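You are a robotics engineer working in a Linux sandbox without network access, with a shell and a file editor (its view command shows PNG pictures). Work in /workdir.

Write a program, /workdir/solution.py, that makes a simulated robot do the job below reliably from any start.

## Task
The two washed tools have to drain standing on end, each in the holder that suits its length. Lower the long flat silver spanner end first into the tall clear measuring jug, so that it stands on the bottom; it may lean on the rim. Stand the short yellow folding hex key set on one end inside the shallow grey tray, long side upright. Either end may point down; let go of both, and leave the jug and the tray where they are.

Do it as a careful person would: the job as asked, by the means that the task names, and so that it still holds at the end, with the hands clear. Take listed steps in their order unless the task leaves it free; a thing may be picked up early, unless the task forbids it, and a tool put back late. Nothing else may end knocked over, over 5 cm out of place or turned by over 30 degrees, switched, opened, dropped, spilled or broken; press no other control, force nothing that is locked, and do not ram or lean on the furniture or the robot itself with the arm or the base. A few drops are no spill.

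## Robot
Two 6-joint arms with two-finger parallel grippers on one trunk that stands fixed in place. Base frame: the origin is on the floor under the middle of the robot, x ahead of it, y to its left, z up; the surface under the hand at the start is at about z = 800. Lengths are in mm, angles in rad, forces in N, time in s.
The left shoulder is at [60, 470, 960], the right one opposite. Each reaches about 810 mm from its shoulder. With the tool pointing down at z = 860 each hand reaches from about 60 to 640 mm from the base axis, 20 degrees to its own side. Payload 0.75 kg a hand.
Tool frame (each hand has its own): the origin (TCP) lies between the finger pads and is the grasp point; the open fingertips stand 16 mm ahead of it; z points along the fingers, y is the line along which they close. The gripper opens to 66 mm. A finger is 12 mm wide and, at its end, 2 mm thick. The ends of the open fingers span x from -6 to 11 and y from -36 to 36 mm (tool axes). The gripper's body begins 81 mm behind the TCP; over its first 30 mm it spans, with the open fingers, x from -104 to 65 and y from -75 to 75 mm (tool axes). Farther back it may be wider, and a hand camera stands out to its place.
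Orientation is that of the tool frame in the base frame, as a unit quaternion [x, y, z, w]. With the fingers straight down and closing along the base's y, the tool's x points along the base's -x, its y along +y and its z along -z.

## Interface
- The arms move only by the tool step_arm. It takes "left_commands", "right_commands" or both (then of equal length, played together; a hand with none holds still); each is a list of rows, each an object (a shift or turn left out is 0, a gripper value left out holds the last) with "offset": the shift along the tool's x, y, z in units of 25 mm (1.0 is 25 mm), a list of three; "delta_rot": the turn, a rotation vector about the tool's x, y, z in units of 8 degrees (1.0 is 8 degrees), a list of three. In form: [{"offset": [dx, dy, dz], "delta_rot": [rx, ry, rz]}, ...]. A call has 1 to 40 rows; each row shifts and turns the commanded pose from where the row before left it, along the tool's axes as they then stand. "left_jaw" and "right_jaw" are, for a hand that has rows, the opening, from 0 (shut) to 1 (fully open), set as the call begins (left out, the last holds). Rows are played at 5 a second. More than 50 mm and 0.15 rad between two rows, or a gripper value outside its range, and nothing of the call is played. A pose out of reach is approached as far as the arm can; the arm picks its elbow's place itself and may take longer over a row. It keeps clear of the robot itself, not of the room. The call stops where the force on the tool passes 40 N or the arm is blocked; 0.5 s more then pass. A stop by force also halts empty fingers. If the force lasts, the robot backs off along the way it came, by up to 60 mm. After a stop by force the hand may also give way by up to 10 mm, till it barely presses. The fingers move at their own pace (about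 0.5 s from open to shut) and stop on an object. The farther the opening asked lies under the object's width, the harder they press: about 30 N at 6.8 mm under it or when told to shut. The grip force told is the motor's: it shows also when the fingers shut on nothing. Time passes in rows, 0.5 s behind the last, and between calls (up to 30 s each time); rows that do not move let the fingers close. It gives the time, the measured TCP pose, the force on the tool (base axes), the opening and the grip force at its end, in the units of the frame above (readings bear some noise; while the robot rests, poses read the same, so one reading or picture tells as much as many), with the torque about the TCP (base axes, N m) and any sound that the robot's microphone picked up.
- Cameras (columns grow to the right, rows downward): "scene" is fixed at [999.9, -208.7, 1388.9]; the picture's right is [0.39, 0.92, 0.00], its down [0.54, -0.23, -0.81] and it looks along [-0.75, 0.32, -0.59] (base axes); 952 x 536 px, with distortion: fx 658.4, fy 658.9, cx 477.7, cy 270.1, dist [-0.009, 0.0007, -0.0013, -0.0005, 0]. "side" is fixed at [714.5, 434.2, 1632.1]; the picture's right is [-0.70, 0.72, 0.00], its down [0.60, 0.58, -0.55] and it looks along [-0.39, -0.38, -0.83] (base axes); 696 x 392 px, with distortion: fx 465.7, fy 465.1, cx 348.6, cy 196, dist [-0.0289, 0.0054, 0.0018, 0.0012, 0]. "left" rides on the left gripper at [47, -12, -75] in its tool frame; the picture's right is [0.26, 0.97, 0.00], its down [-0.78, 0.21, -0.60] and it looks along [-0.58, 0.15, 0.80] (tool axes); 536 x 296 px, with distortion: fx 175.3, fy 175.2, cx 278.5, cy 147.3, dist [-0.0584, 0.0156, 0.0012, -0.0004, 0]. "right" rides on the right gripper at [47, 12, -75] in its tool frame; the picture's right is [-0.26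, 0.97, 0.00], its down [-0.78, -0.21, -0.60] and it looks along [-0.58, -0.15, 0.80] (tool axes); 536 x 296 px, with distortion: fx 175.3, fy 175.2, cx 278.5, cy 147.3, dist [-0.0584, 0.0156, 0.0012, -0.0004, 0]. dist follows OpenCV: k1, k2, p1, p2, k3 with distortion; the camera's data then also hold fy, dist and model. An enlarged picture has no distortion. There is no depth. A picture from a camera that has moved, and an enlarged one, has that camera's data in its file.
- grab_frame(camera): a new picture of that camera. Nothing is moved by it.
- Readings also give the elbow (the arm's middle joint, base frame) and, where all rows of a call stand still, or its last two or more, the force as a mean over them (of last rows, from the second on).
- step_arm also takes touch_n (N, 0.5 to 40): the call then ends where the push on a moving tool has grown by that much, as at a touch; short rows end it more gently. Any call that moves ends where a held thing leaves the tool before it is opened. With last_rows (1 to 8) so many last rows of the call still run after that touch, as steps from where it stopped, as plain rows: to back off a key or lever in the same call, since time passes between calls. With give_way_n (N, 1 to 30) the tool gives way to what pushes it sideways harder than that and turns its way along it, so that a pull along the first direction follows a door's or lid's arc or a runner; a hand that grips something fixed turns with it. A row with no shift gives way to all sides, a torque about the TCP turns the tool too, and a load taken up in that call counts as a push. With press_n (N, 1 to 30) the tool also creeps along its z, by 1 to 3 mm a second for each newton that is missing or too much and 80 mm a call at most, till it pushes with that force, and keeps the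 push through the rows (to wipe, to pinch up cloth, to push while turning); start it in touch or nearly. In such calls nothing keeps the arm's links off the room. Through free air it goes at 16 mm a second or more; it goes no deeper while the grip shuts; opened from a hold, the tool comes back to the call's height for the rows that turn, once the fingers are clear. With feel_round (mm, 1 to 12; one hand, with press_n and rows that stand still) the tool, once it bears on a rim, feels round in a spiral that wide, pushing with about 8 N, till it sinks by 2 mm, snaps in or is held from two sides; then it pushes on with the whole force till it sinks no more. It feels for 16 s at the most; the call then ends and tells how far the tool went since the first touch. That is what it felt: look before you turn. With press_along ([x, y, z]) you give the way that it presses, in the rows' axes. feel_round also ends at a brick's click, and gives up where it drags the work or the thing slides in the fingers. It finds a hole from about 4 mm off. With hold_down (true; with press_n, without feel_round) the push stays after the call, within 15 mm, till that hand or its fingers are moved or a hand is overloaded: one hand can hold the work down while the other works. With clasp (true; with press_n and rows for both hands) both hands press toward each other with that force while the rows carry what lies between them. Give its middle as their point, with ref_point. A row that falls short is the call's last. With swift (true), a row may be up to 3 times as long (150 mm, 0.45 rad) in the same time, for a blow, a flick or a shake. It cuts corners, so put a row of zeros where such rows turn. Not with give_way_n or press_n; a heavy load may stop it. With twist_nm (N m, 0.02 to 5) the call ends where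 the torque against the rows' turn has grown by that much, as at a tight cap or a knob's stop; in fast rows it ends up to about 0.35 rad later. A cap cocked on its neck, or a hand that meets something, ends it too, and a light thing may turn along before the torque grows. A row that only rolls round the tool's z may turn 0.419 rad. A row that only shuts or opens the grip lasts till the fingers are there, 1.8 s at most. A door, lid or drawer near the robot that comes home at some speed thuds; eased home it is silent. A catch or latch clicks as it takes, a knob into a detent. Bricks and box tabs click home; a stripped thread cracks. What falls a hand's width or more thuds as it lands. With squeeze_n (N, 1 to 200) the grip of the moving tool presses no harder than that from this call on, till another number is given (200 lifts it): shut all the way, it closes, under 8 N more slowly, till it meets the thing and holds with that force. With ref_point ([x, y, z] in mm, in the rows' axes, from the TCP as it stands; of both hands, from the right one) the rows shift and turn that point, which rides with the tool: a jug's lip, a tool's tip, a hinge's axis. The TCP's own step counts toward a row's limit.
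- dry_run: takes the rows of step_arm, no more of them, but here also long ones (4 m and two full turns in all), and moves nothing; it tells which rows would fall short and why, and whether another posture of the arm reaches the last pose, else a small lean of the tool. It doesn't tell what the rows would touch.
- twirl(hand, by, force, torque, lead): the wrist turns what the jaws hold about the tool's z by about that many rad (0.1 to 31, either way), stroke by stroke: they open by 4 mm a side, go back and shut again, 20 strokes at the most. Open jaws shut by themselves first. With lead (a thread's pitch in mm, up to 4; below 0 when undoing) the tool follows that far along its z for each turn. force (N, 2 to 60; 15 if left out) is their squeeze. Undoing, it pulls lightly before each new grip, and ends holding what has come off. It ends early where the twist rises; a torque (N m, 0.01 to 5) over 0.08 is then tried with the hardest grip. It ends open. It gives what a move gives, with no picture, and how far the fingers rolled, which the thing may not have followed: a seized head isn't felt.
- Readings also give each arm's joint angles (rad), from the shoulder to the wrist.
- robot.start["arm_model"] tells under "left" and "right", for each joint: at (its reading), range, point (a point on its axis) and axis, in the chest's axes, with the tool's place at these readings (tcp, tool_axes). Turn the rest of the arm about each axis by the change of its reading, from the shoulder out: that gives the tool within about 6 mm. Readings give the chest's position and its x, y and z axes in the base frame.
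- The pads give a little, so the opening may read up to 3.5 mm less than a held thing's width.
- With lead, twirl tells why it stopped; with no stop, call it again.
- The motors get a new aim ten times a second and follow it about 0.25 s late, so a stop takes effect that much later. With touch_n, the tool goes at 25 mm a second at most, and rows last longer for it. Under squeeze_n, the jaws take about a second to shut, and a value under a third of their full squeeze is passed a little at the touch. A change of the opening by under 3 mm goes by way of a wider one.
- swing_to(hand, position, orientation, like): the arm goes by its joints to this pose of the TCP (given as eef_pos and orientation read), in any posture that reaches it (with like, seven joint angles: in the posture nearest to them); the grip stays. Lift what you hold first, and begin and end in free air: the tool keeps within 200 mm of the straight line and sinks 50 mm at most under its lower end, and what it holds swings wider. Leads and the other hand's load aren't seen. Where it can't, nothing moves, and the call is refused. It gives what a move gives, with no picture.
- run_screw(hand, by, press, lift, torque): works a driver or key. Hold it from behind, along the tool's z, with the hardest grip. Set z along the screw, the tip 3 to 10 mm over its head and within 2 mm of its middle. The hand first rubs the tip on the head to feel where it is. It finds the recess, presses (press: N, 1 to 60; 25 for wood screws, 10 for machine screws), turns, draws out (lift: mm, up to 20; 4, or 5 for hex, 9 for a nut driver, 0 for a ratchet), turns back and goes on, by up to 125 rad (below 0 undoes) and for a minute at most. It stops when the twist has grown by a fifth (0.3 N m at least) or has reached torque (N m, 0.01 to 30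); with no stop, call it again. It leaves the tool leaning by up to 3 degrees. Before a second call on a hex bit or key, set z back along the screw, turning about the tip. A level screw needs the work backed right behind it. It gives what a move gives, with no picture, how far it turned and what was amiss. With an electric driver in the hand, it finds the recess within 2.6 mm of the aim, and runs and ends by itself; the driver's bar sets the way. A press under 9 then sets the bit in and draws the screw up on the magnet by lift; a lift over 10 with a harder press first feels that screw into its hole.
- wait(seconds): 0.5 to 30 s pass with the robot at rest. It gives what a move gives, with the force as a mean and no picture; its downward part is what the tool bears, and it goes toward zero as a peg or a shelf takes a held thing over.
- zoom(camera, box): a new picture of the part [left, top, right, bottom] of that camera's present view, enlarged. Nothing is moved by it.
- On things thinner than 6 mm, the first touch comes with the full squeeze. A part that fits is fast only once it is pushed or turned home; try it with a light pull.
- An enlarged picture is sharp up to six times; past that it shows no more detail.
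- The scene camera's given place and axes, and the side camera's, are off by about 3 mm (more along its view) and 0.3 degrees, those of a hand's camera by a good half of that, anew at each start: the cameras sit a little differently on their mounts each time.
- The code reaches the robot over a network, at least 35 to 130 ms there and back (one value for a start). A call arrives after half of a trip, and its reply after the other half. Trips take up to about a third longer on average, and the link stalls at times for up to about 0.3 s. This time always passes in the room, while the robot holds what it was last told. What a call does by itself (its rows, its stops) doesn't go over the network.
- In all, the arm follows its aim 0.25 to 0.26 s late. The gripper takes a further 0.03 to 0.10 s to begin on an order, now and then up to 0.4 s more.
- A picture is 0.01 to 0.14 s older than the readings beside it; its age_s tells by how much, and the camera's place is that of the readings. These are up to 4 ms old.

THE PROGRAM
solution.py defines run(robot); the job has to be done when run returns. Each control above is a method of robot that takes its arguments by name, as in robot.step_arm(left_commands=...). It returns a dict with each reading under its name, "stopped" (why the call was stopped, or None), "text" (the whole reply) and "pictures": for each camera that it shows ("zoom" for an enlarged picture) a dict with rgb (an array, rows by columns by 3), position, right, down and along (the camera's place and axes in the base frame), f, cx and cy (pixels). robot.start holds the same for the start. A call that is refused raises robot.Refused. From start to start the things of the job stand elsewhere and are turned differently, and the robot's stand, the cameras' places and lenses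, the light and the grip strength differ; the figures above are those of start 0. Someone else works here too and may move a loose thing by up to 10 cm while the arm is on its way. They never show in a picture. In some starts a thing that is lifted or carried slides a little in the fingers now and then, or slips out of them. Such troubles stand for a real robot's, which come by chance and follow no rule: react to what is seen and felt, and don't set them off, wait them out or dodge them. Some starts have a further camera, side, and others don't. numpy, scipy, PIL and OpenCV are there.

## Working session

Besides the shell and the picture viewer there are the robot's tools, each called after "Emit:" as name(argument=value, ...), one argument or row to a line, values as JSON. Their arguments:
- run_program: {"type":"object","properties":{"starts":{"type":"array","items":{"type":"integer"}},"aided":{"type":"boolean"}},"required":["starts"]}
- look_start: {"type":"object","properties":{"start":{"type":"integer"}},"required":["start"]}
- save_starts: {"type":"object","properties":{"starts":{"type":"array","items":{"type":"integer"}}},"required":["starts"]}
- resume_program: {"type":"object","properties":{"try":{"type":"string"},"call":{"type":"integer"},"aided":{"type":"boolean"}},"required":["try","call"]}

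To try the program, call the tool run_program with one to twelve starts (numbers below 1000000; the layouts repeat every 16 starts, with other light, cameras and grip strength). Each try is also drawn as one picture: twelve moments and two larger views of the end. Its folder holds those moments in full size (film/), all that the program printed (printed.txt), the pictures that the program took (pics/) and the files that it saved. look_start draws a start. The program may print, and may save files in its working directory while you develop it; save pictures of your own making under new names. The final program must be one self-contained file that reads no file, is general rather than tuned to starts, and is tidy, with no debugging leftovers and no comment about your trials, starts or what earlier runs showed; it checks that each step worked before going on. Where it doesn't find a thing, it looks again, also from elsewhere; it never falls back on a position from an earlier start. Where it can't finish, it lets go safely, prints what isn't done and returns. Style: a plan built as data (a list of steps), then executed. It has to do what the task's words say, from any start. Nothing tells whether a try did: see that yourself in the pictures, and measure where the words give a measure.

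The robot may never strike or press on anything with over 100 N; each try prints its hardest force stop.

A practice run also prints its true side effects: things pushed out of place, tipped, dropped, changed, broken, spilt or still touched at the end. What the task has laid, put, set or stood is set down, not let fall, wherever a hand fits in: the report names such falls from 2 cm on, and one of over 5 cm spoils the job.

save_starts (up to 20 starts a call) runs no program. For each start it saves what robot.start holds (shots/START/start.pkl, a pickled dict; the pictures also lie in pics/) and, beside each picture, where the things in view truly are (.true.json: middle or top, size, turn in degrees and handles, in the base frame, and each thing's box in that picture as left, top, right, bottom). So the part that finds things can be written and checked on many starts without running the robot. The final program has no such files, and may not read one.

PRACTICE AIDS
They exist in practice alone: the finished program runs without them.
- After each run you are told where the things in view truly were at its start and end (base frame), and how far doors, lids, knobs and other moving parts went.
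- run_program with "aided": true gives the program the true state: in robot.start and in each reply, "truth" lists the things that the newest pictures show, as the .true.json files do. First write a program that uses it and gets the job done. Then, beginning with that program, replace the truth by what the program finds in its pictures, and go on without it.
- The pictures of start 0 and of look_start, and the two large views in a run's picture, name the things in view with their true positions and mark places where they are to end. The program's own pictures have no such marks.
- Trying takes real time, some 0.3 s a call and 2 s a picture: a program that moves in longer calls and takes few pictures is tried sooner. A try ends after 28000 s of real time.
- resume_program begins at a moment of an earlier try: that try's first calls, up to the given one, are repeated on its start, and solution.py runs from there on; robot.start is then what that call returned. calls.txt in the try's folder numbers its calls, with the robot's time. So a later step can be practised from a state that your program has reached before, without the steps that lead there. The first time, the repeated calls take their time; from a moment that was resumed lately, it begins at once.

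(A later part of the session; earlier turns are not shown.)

View /workdir/pics/m0.png

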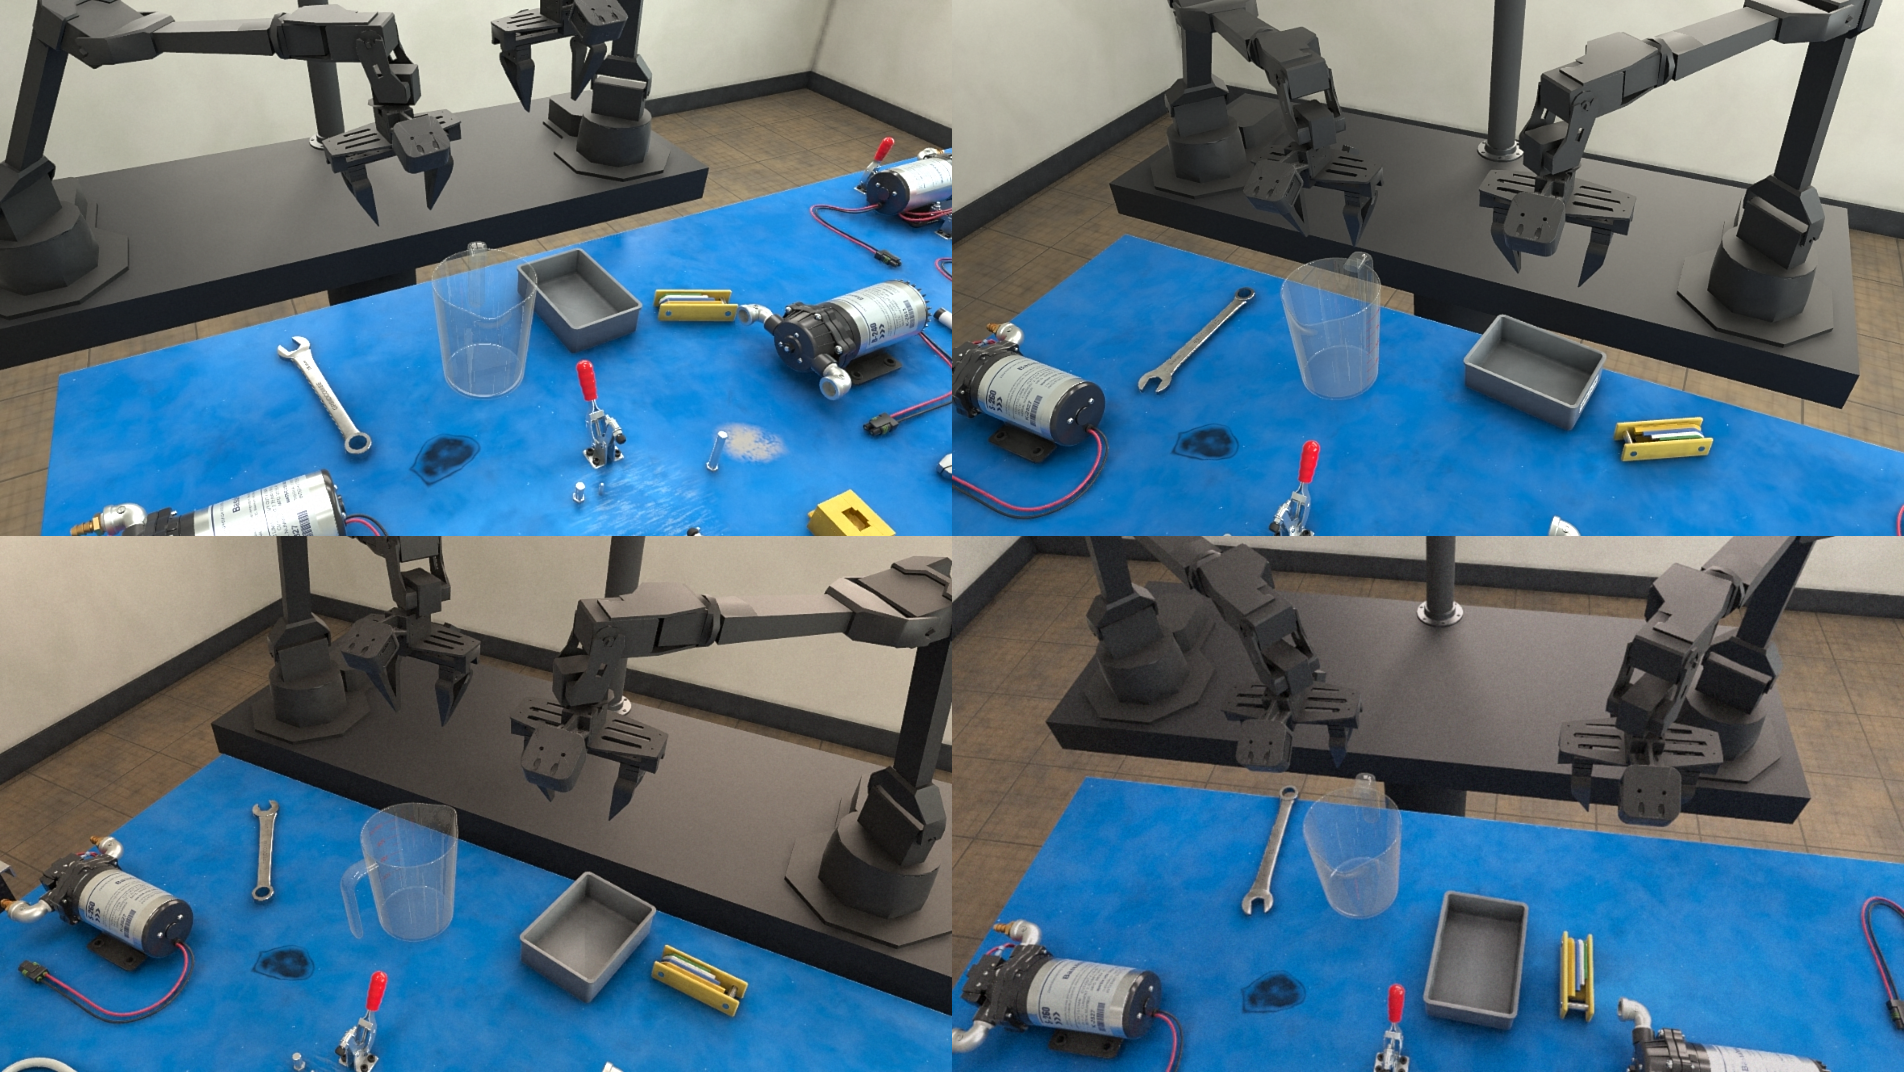

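View /workdir/pics/m1.png

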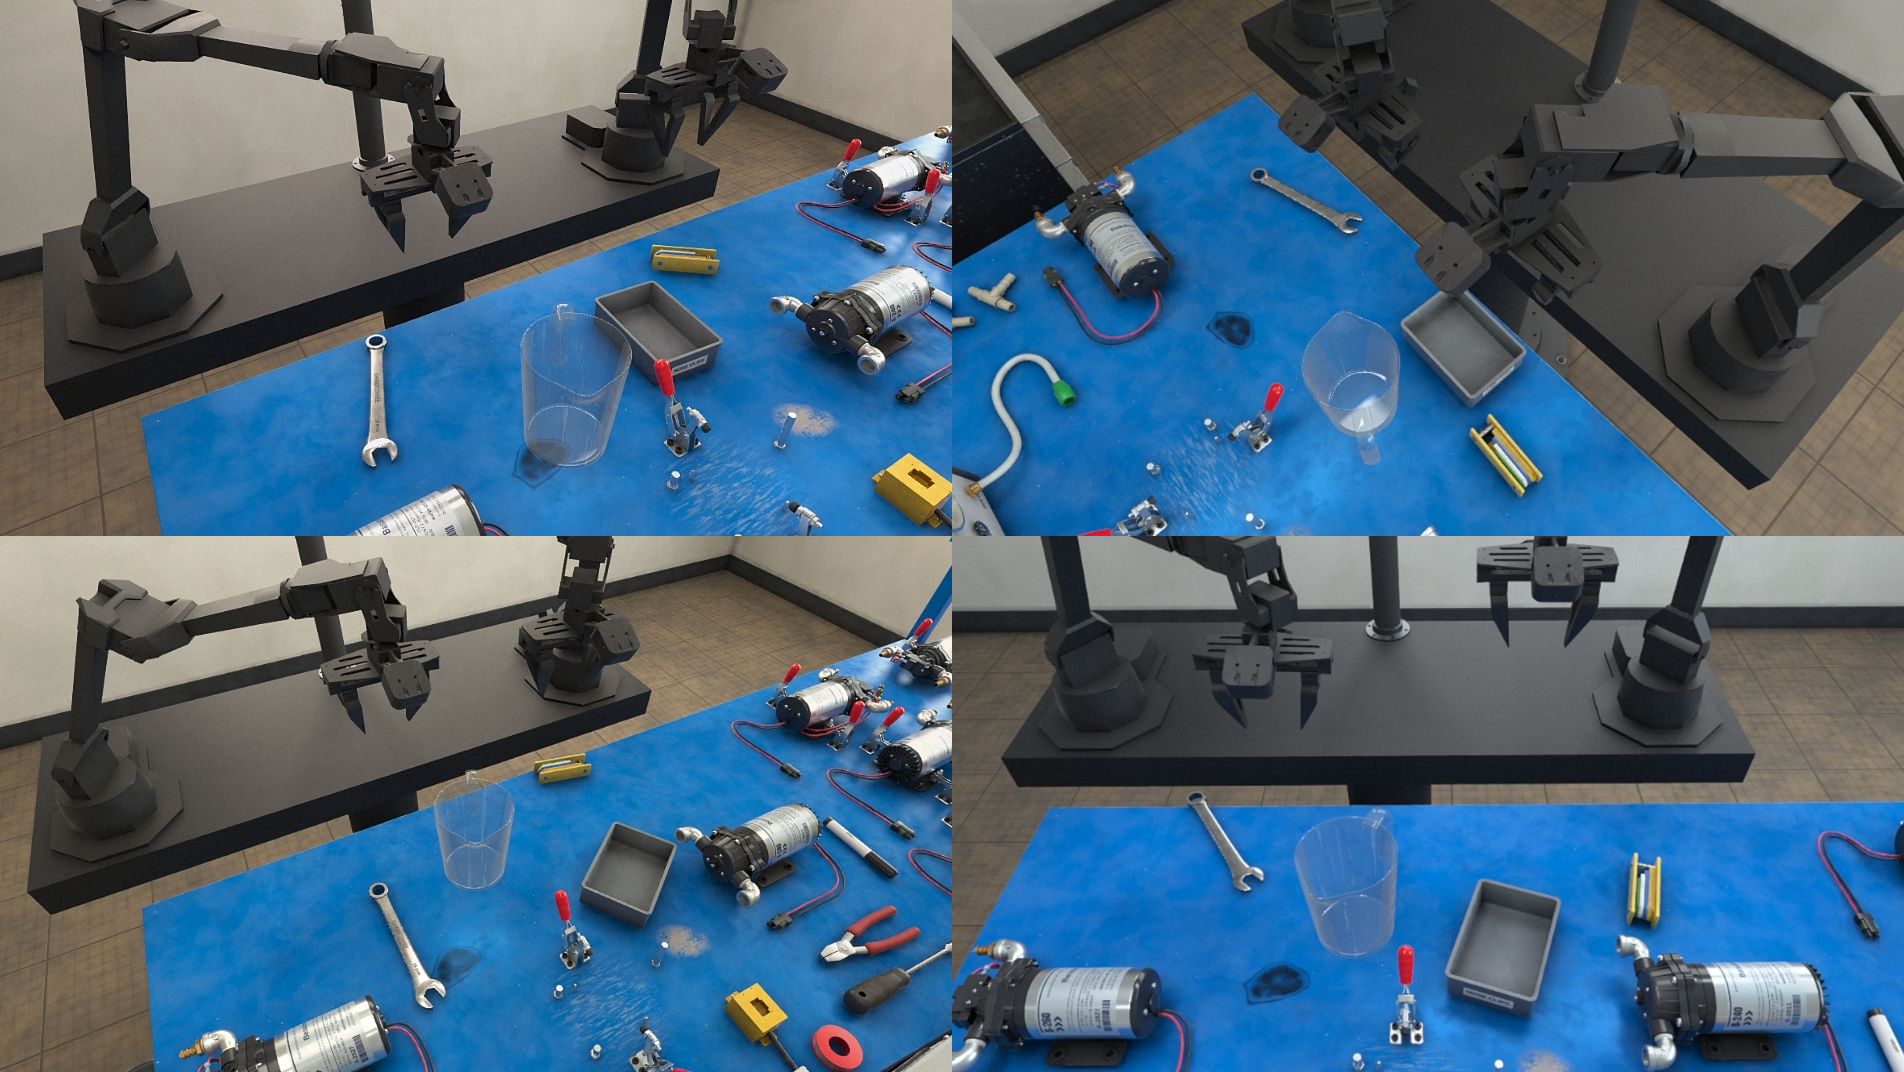

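View /workdir/pics/m2.png

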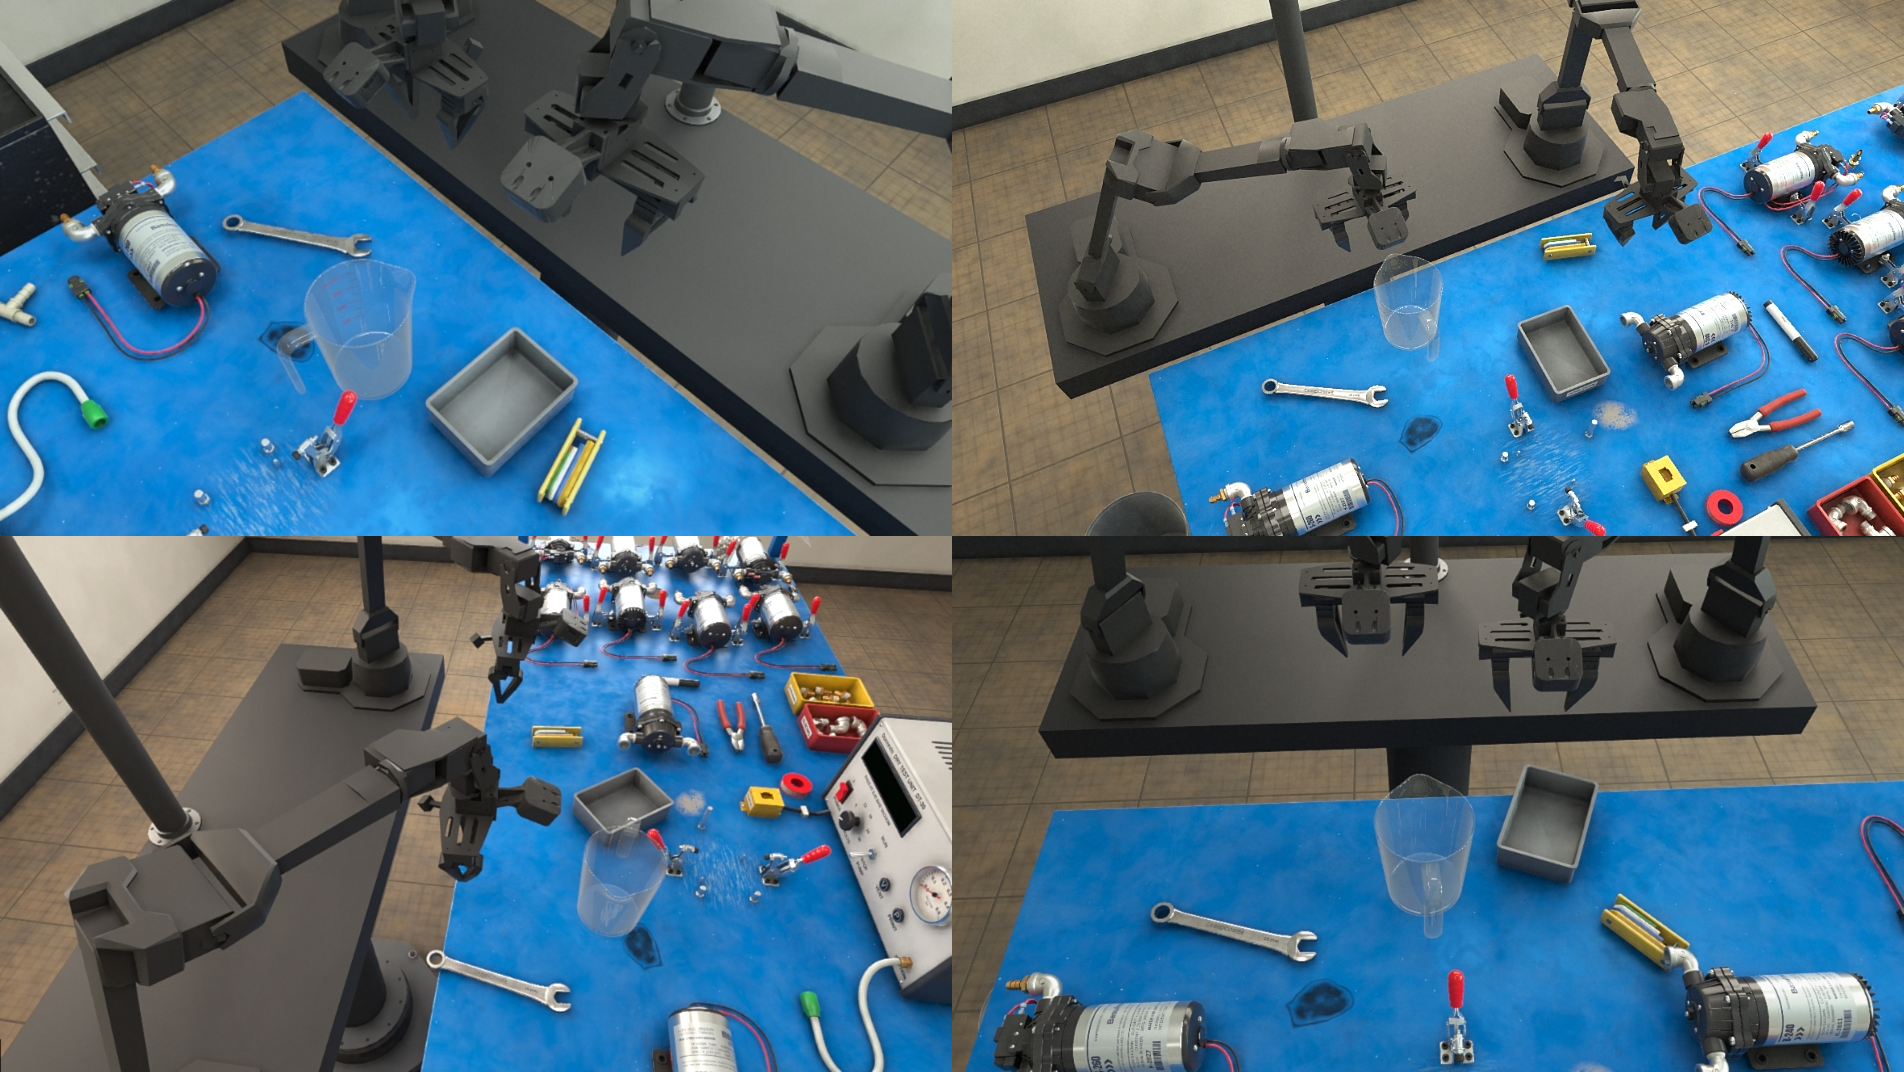

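View /workdir/pics/m3.png

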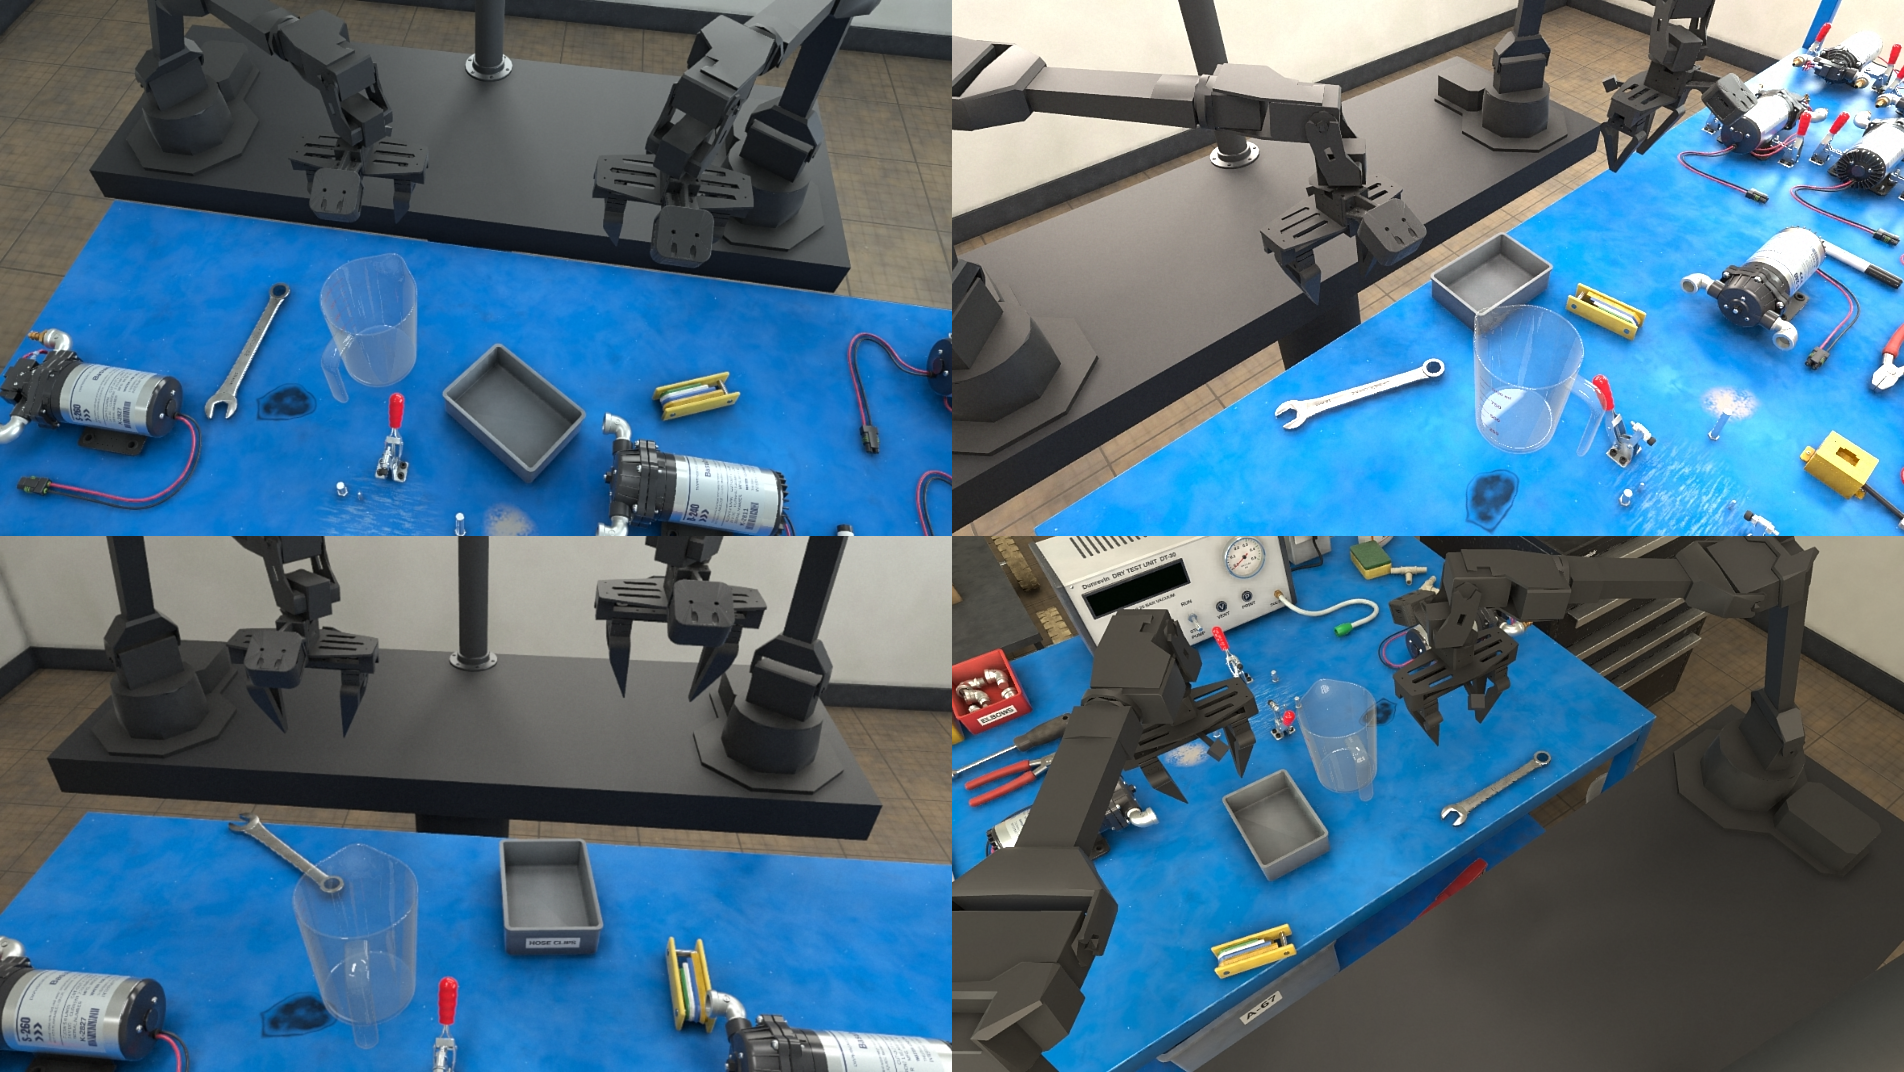

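```bash
cd /workdir; cat > solution.py <<'E'
import numpy as np, pickle
from scipy.spatial.transform import Rotation as Rot
LOG=[]
def run(robot):
    S=robot.start
    def rec(tag,r):
        LOG.append((tag,r)); return r
    def pose(r,h): return np.array(r[h+'_eef_pos']),Rot.from_quat(r[h+'_orientation'])
    T={t['name']:t for t in S['truth']}
    def proj(c,p):
        d=np.array(p)-c['position']; z=d@c['along']
        return np.array([c['cx']+c['f']*(d@c['right'])/z,c['cy']+c['f']*(d@c['down'])/z])
    c=S['pictures']['scene']
    for n,w in [('spanner',120),('hex key set',80),('measuring jug',150),('hose clips tray',110)]:
        u=proj(c,T[n]['centre'])
        r=rec(n,robot.zoom(camera='scene',box=[int(u[0]-w),int(u[1]-w*.563),int(u[0]+w),int(u[1]+w*.563)]))
    print(r.keys()); print(r['text']); print({k:(v if k!='rgb' else v.shape) for k,v in r['pictures']['zoom'].items()})
    r=rec('sq',robot.zoom(camera='scene',box=[300,60,480,240])); print({k:(v if k!='rgb' else v.shape) for k,v in r['pictures']['zoom'].items()})
    r=rec('handzoom',robot.zoom(camera='right',box=[0,0,536,296])); print({k:(v if k!='rgb' else v.shape) for k,v in r['pictures']['zoom'].items()})
    r=rec('handzoom2',robot.zoom(camera='right',box=[100,30,300,200])); print({k:(v if k!='rgb' else v.shape) for k,v in r['pictures']['zoom'].items()})
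    for i in range(3):
        r=rec('still',robot.step_arm(right_commands=[{}])); print(r['time'],r['right_eef_pos'],r['right_orientation'],r['right_force'],list(r['pictures']))
    print(r['text'])
    for o in [(0,-2,0),(0,-2,0),(0,0,-2),(0,0,2),(-1,0,0),(1,0,0),(0,0,.1),(0,0,.1),(0,0,.1),(0,0,-.1),(0,0,-.1),(0,0,-.1)]:
        r=rec('mv',robot.step_arm(right_commands=[{'offset':[x/2 for x in o]}]*2)); print(o,r['time'],r['right_eef_pos'],r['right_orientation'],r['right_force'],r['right_joint angles'])
    r=robot.wait(seconds=1); print(r['text'])
    r=robot.dry_run(right_commands=[{'offset':[-20,0,0]}]); print(r)
    pickle.dump(LOG,open('log.pkl','wb'))
E
```

```text
(no output)
```

Emit:
run_program(
  starts=[0],
  aided=true,
)

```text
start 0: the program ran to its end; ended at 16 s after 24 calls; force stops 0; side effects: none; picture: runs/002_start0/film.png
truly, at the start (base frame, mm): spanner middle [419.0, -162.0, 805.0], turned -169.0 degrees; jug top [458.0, 32.0, 804.0], turned 162.0 degrees; hex key set middle [470.0, 345.0, 814.0], turned 66.0 degrees; clip tray top [400.0, 196.0, 804.0], turned -87.0 degrees; measuring jug middle [444.0, 36.0, 872.0], turned 162.0 degrees; hose clips tray middle [400.0, 196.0, 822.0], turned -87.0 degrees; test front clamp lever middle [595.0, 100.0, 851.0], turned to 42.0 degrees (shut 0.0, open 42.0); test front clamp arm middle [637.0, 100.0, 845.0], turned to 80.0 degrees (shut 0.0, open 80.0); loose bypass pump outlet elbow middle [553.0, 371.0, 851.0], turned to 0.0 degrees (shut 0.0, open -90.0); pressure switch pump middle [614.0, -291.0, 847.0], turned -90.0 degrees; loose switch pump outlet elbow middle [553.0, -364.0, 851.0], turned to 0.0 degrees (shut 0.0, open -90.0); black pump lead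 middle [692.0, -197.0, 806.0]; red pump lead middle [689.0, -203.0, 806.0]; long brass hose barb middle [546.0, -393.0, 851.0], turned 90.0 degrees
truly, at the end (base frame, mm): spanner middle [419.0, -162.0, 805.0], turned -169.0 degrees; jug top [458.0, 32.0, 804.0], turned 162.0 degrees; hex key set middle [470.0, 345.0, 814.0], turned 66.0 degrees; clip tray top [400.0, 196.0, 804.0], turned -87.0 degrees; measuring jug middle [444.0, 36.0, 872.0], turned 162.0 degrees; hose clips tray middle [400.0, 196.0, 822.0], turned -87.0 degrees; pressure switch pump middle [614.0, -291.0, 847.0], turned -90.0 degrees; loose switch pump outlet elbow middle [553.0, -364.0, 851.0], turned to 0.0 degrees (shut 0.0, open -90.0); long brass hose barb middle [546.0, -393.0, 851.0], turned 90.0 degrees; test front clamp lever middle [595.0, 100.0, 851.0], turned to 42.0 degrees (shut 0.0, open 42.0); loose bypass pump outlet elbow middle [553.0, 371.0, 851.0], turned to 0.0 degrees (shut 0.0, open -90.0); test front clamp arm middle [637.0, 100.0, 845.0], turned to 80.0 degrees (shut 0.0, open 80.0); red pump lead middle [689.0, -203.0, 806.0]; black pump lead middle [692.0, -197.0, 806.0]; loose switch pump inlet elbow middle [677.0, -364.0, 851.0], turned to 0.0 degrees (shut 0.0, open -90.0); long brass hose barb middle [684.0, -393.0, 851.0], turned 90.0 degrees
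truly, parts that move: test front clamp lever turns from 0 (shut) to 42 (open) degrees: 42 at the start, 42 to 42 on the way, 42 at the end; test front clamp arm turns from 0 (shut) to 80 (open) degrees: 80 at the start, 80 to 80 on the way, 80 at the end; loose bypass pump outlet elbow turns from 0 (shut) to -90 (open) degrees: 0 at the start, 0 to 0 on the way, 0 at the end; loose switch pump outlet elbow turns from 0 (shut) to -90 (open) degrees: 0 at the start, 0 to 0 on the way, 0 at the end; loose switch pump inlet elbow turns from 0 (shut) to -90 (open) degrees: 0 at the start, 0 to 0 on the way, 0 at the end
andles': [[418.0, -162.0, 805.0]]}, {'name': 'jug', 'top': [458.0, 32.0, 804.0], 'size': [72.0, 72.0], 'yaw': 162.0}, {'name': 'hex key set', 'centre': [470.0, 345.0, 814.0], 'size': [105.0, 36.0, 28.0], 'yaw': 66.0, 'tilt': 0, 'foot_top_z': [800.0, 828.0]}, {'name': 'clip tray', 'top': [400.0, 196.0, 804.0], 'size': [99.0, 144.0], 'yaw': -87.0}, {'name': 'measuring jug', 'centre': [444.0, 36.0, 872.0], 'size': [173.0, 120.0, 145.0], 'yaw': 162.0, 'tilt': 0, 'foot_top_z': [800.0, 945.0], 'handles': [[368.0, 61.0, 880.0]]}, {'name': 'hose clips tray', 'centre': [400.0, 196.0, 822.0], 'size': [105.0, 150.0, 45.0], 'yaw': -87.0, 'tilt': 0, 'foot_top_z': [800.0, 845.0]}, {'name': 'pressure switch pump', 'centre': [614.0, -291.0, 847.0], 'size': [217.0, 106.0, 95.0], 'yaw': -90.0, 'tilt': 0, 'foot_top_z': [800.0, 895.0]}, {'name': 'loose switch pump outlet elbow', 'centre': [553.0, -364.0, 851.0], 'moves': 'turns', 'axis': [1.0, 0.0, 0.0], 'pivot': [546.0, -358.0, 851.0], 'now': 0.0, 'shut_open': [0.0, -90.0]}, {'name': 'long brass hose barb', 'centre': [546.0, -393.0, 851.0], 'size': [21.0, 18.0, 37.0], 'yaw': 90.0, 'tilt': 90, 'foot_top_z': [840.0, 861.0]}, {'name':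 'test front clamp lever', 'centre': [595.0, 100.0, 851.0], 'handles': [[580.0, 100.0, 874.0]], 'moves': 'turns', 'axis': [0.0, -1.0, 0.0], 'pivot': [621.0, 100.0, 812.0], 'now': 42.0, 'shut_open': [0.0, 42.0]}, {'name': 'loose bypass pump outlet elbow', 'centre': [553.0, 371.0, 851.0], 'moves': 'turns', 'axis': [1.0, 0.0, 0.0], 'pivot': [546.0, 377.0, 851.0], 'now': 0.0, 'shut_open': [0.0, -90.0]}, {'name': 'test front clamp arm', 'centre': [637.0, 100.0, 845.0], 'moves': 'turns', 'axis': [0.0, -1.0, 0.0], 'pivot': [634.0, 100.0, 824.0], 'now': 80.0, 'shut_open': [0.0, 80.0]}, {'name': 'red pump lead', 'centre': [689.0, -203.0, 806.0], 'corners': [[719.0, -309.0, 806.0], [669.0, -153.0, 802.0], [617.0, -175.0, 828.0], [719.0, -309.0, 806.0]], 'top_z': 828.0}, {'name': 'black pump lead', 'centre': [692.0, -197.0, 806.0], 'corners': [[727.0, -309.0, 806.0], [666.0, -144.0, 802.0], [612.0, -174.0, 828.0], [727.0, -309.0, 806.0]], 'top_z': 828.0}, {'name': 'loose switch pump inlet elbow', 'centre': [677.0, -364.0, 851.0], 'moves': 'turns', 'axis': [1.0, 0.0, 0.0], 'pivot': [684.0, -358.0, 851.0], 'now': 0.0, 'shut_open': [0.0, -90.0]}, {'name': 'long brass hose barb', 'centre': [684.0, -393.0, 851.0], 'size': [21.0, 18.0, 37.0], 'yaw': 90.0, 'tilt': 90, 'foot_top_z': [840.0, 861.0]}], 'pictures': {}}
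```

```bash
cd /workdir; ls runs runs/002_start0 runs/002_start0/pics | head -60; cut -c1-420 runs/002_start0/printed.txt | grep -v '^truth' | head -90
```

```text
runs:
002_start0

runs/002_start0:
calls.txt
film
film.png
log.pkl
pics
printed.txt
solution.py

runs/002_start0/pics:
000_left.json
000_left.png
000_right.json
000_right.png
000_scene.json
000_scene.png
000_side.json
000_side.png
001_zoom.json
001_zoom.png
002_zoom.json
002_zoom.png
003_zoom.json
003_zoom.png
004_zoom.json
004_zoom.png
005_zoom.json
005_zoom.png
006_zoom.json
006_zoom.png
007_zoom.json
007_zoom.png
dict_keys(['stopped', 'text', '4.32 times; it has an f, cx and cy of its own', 'truth', 'pictures'])
4.32 times; it has an f, cx and cy of its own
{'position': array([ 999.9, -208.7, 1388.9]), 'right': array([0.3909, 0.9204, 0.    ]), 'down': array([ 0.5394, -0.2291, -0.8103]), 'along': array([-0.7458,  0.3168, -0.586 ]), 'f': 2844.0, 'cx': 46.0, 'cy': 134.4, 'age_s': 0.046, 'rgb': (537, 952, 3)}
{'position': array([ 999.9, -208.7, 1388.9]), 'right': array([0.3909, 0.9204, 0.    ]), 'down': array([ 0.5394, -0.2291, -0.8103]), 'along': array([-0.7458,  0.3168, -0.586 ]), 'f': 1964.9, 'cx': 737.6, 'cy': 626.3, 'age_s': 0.042, 'rgb': (537, 952, 3)}
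{'position': array([ 305.5,  -20.3, 1064.2]), 'right': array([ 0.2542,  0.967 , -0.0146]), 'down': array([ 0.7799, -0.196 ,  0.5945]), 'along': array([ 0.572 , -0.1626, -0.804 ]), 'f': 167.2, 'cx': 276.8, 'cy': 146.4, 'age_s': 0.02, 'rgb': (294, 536, 3)}
{'position': array([ 305.5,  -20.3, 1064.2]), 'right': array([ 0.2542,  0.967 , -0.0146]), 'down': array([ 0.7799, -0.196 ,  0.5945]), 'along': array([ 0.572 , -0.1626, -0.804 ]), 'f': 286.6, 'cx': 404.1, 'cy': 203.5, 'age_s': 0.046, 'rgb': (294, 536, 3)}
1.5 [352.8, -33.5, 988.3] [-0.001, 1.0, -0.006, -0.003] [0.8, 1.0, 1.5] []
2.2 [352.7, -33.5, 988.3] [-0.001, 1.0, -0.006, -0.003] [1.4, 1.3, 1.1] []
3.0 [352.7, -33.4, 988.3] [-0.001, 1.0, -0.006, -0.003] [0.2, 0.9, 0.9] []
time: 3.0
left_eef_pos: [301.9, 185.8, 1081.9]
left_orientation: [0.0, 1.0, 0.004, -0.003]
left_force: [-1.3, 2.4, -2.3]
left_mean force: [-1.6, 2.08, -2.03]
left_moment: [-0.07, -0.04, 0.01]
left_finger_gap: 65.9
left_finger_force: 0.1
left_joint angles: [0.866, 0.058, 0.0, 1.429, 0.0, 1.667, 0.864]
left_elbow: [110.0, 412.0, 1255.9]
right_eef_pos: [352.7, -33.4, 988.3]
right_orientation: [-0.001, 1.0, -0.006, -0.003]
right_force: [0.2, 0.9, 0.9]
right_mean force: [1.05, 1.04, 1.32]
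right_moment: [-0.13, 0.22, 0.02]
right_finger_gap: 65.9
right_finger_force: 0.0
right_joint angles: [0.981, 0.653, 0.0, 0.833, -0.002, 1.672, 0.979]
right_elbow: [188.0, -279.0, 1162.0]
right joints allow a turn about the tool's z of: [1.92, -4.014]
chest position: [0.1, 0.1, 960.0]
chest axes: [[1.0, 0.0, 0.0], [0.0, 1.0, 0.0], [0.0, 0.0, 1.0]]
(0, -2, 0) 4.0 [353.0, -81.3, 978.9] [0.0, 1.0, -0.014, -0.01] [14.5, 20.7, 3.0] [0.925, 0.492, 0.0, 1.136, -0.002, 1.546, 0.925]
(0, -2, 0) 4.9 [354.0, -131.5, 981.4] [0.0, 1.0, -0.013, -0.011] [12.7, 15.8, 3.3] [0.857, 0.347, 0.0, 1.36, 0.0, 1.47, 0.855]
(0, 0, -2) 5.9 [353.6, -132.4, 1026.5] [0.0, 1.0, -0.016, -0.013] [-0.2, 0.6, -7.8] [0.855, 0.337, 0.0, 1.223, 0.0, 1.621, 0.853]
(0, 0, 2) 6.8 [353.3, -133.2, 986.4] [0.0, 1.0, -0.01, -0.008] [10.8, 11.7, 4.1] [0.855, 0.332, 0.0, 1.367, 0.0, 1.468, 0.853]
(-1, 0, 0) 7.8 [375.0, -134.4, 994.3] [0.0, 1.0, -0.002, -0.001] [-13.3, -13.1, -5.8] [0.817, 0.363, 0.0, 1.293, 0.0, 1.491, 0.817]
(1, 0, 0) 8.8 [354.6, -133.3, 980.9] [0.0, 1.0, -0.013, -0.011] [14.3, 15.3, 2.0] [0.852, 0.344, 0.0, 1.365, 0.0, 1.466, 0.85]
(0, 0, 0.1) 9.8 [354.0, -133.0, 979.5] [-0.001, 1.0, -0.012, -0.01] [12.8, 13.8, 2.1] [0.853, 0.342, 0.0, 1.374, 0.0, 1.459, 0.852]
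(0, 0, 0.1) 10.7 [353.3, -133.1, 977.2] [-0.001, 1.0, -0.012, -0.01] [13.6, 15.5, 3.8] [0.853, 0.342, 0.0, 1.382, 0.0, 1.45, 0.852]
(0, 0, 0.1) 11.7 [353.6, -133.0, 976.0] [-0.001, 1.0, -0.011, -0.01] [12.8, 14.5, 2.9] [0.853, 0.34, 0.0, 1.386, 0.0, 1.443, 0.852]
(0, 0, -0.1) 12.7 [353.4, -133.1, 976.0] [-0.001, 1.0, -0.011, -0.01] [10.6, 12.4, -0.7] [0.855, 0.34, 0.0, 1.388, 0.0, 1.443, 0.852]
(0, 0, -0.1) 13.6 [352.3, -134.2, 976.5] [-0.001, 1.0, -0.014, -0.012] [1.2, 1.5, -6.9] [0.855, 0.34, 0.0, 1.388, 0.0, 1.452, 0.852]
(0, 0, -0.1) 14.6 [351.8, -134.6, 977.6] [-0.001, 1.0, -0.016, -0.013] [-0.7, -1.3, -8.7] [0.855, 0.34, 0.0, 1.384, 0.0, 1.459, 0.852]
time: 16.2
left_eef_pos: [302.1, 185.7, 1082.2]
left_orientation: [0.0, 1.0, 0.004, -0.002]
left_force: [-0.6, 0.3, -0.2]
left_mean force: [-0.67, 0.81, -0.82]
left_moment: [-0.02, 0.01, 0.02]
left_finger_gap: 65.9
left_finger_force: 0.1
left_joint angles: [0.866, 0.058, 0.0, 1.428, 0.0, 1.669, 0.864]
left_elbow: [110.0, 412.0, 1255.9]
right_eef_pos: [352.1, -134.5, 978.5]
right_orientation: [-0.001, 1.0, -0.015, -0.012]
right_force: [-0.2, 0.6, -7.3]
right_mean force: [0.54, 0.09, -8.01]
right_moment: [0.18, -0.24, -0.02]
right_finger_gap: 65.9
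right_finger_force: 0.1
right_joint angles: [0.855, 0.339, 0.0, 1.382, 0.0, 1.459, 0.852]
right_elbow: [162.0, -352.0, 1222.9]
chest position: [0.1, 0.1, 960.0]
chest axes: [[1.0, 0.0, 0.0], [0.0, 1.0, 0.0], [0.0, 0.0, 1.0]]
{'stopped': None, 'text': 'right hand would fall short: row 1 (row 1: the arm is stretched; short by 347.0 mm and 0.0 rad; no clear posture reaches the last pose from here)', 'right hand would fall short': 'row 1 (row 1: the arm is stretched; short by 347.0 mm and 0.0 rad; no clear posture reaches the last pose from here)', 'truth': [{'name': 'spanner', 'centre': [419.0, -162.0, 805.0], 'size': [225.0, 41.0, 12.0], '
```

```bash
cd /workdir; cat > mont.py <<'E'
import sys
from PIL import Image
def mont(files,out,cols=2,w=None):
    ims=[Image.open(f).convert('RGB') if isinstance(f,str) else Image.fromarray(f) for f in files]
    if w: ims=[i.resize((w,int(i.height*w/i.width)),Image.LANCZOS) for i in ims]
    W=max(i.width for i in ims);H=max(i.height for i in ims)
    rows=(len(ims)+cols-1)//cols
    m=Image.new('RGB',(W*cols,H*rows))
    for k,i in enumerate(ims): m.paste(i,((k%cols)*W,(k//cols)*H))
    m.save(out)
if __name__=='__main__':
    mont(sys.argv[4:],sys.argv[1],int(sys.argv[2]),int(sys.argv[3]) or None)
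E
python3 mont.py pics/a.png 2 0 runs/002_start0/pics/00[1-4]_zoom.png; python3 mont.py pics/b.png 2 800 runs/002_start0/pics/00[5-7]_zoom.png shots/0/pics/000_left.png
```

```text
(no output)
```

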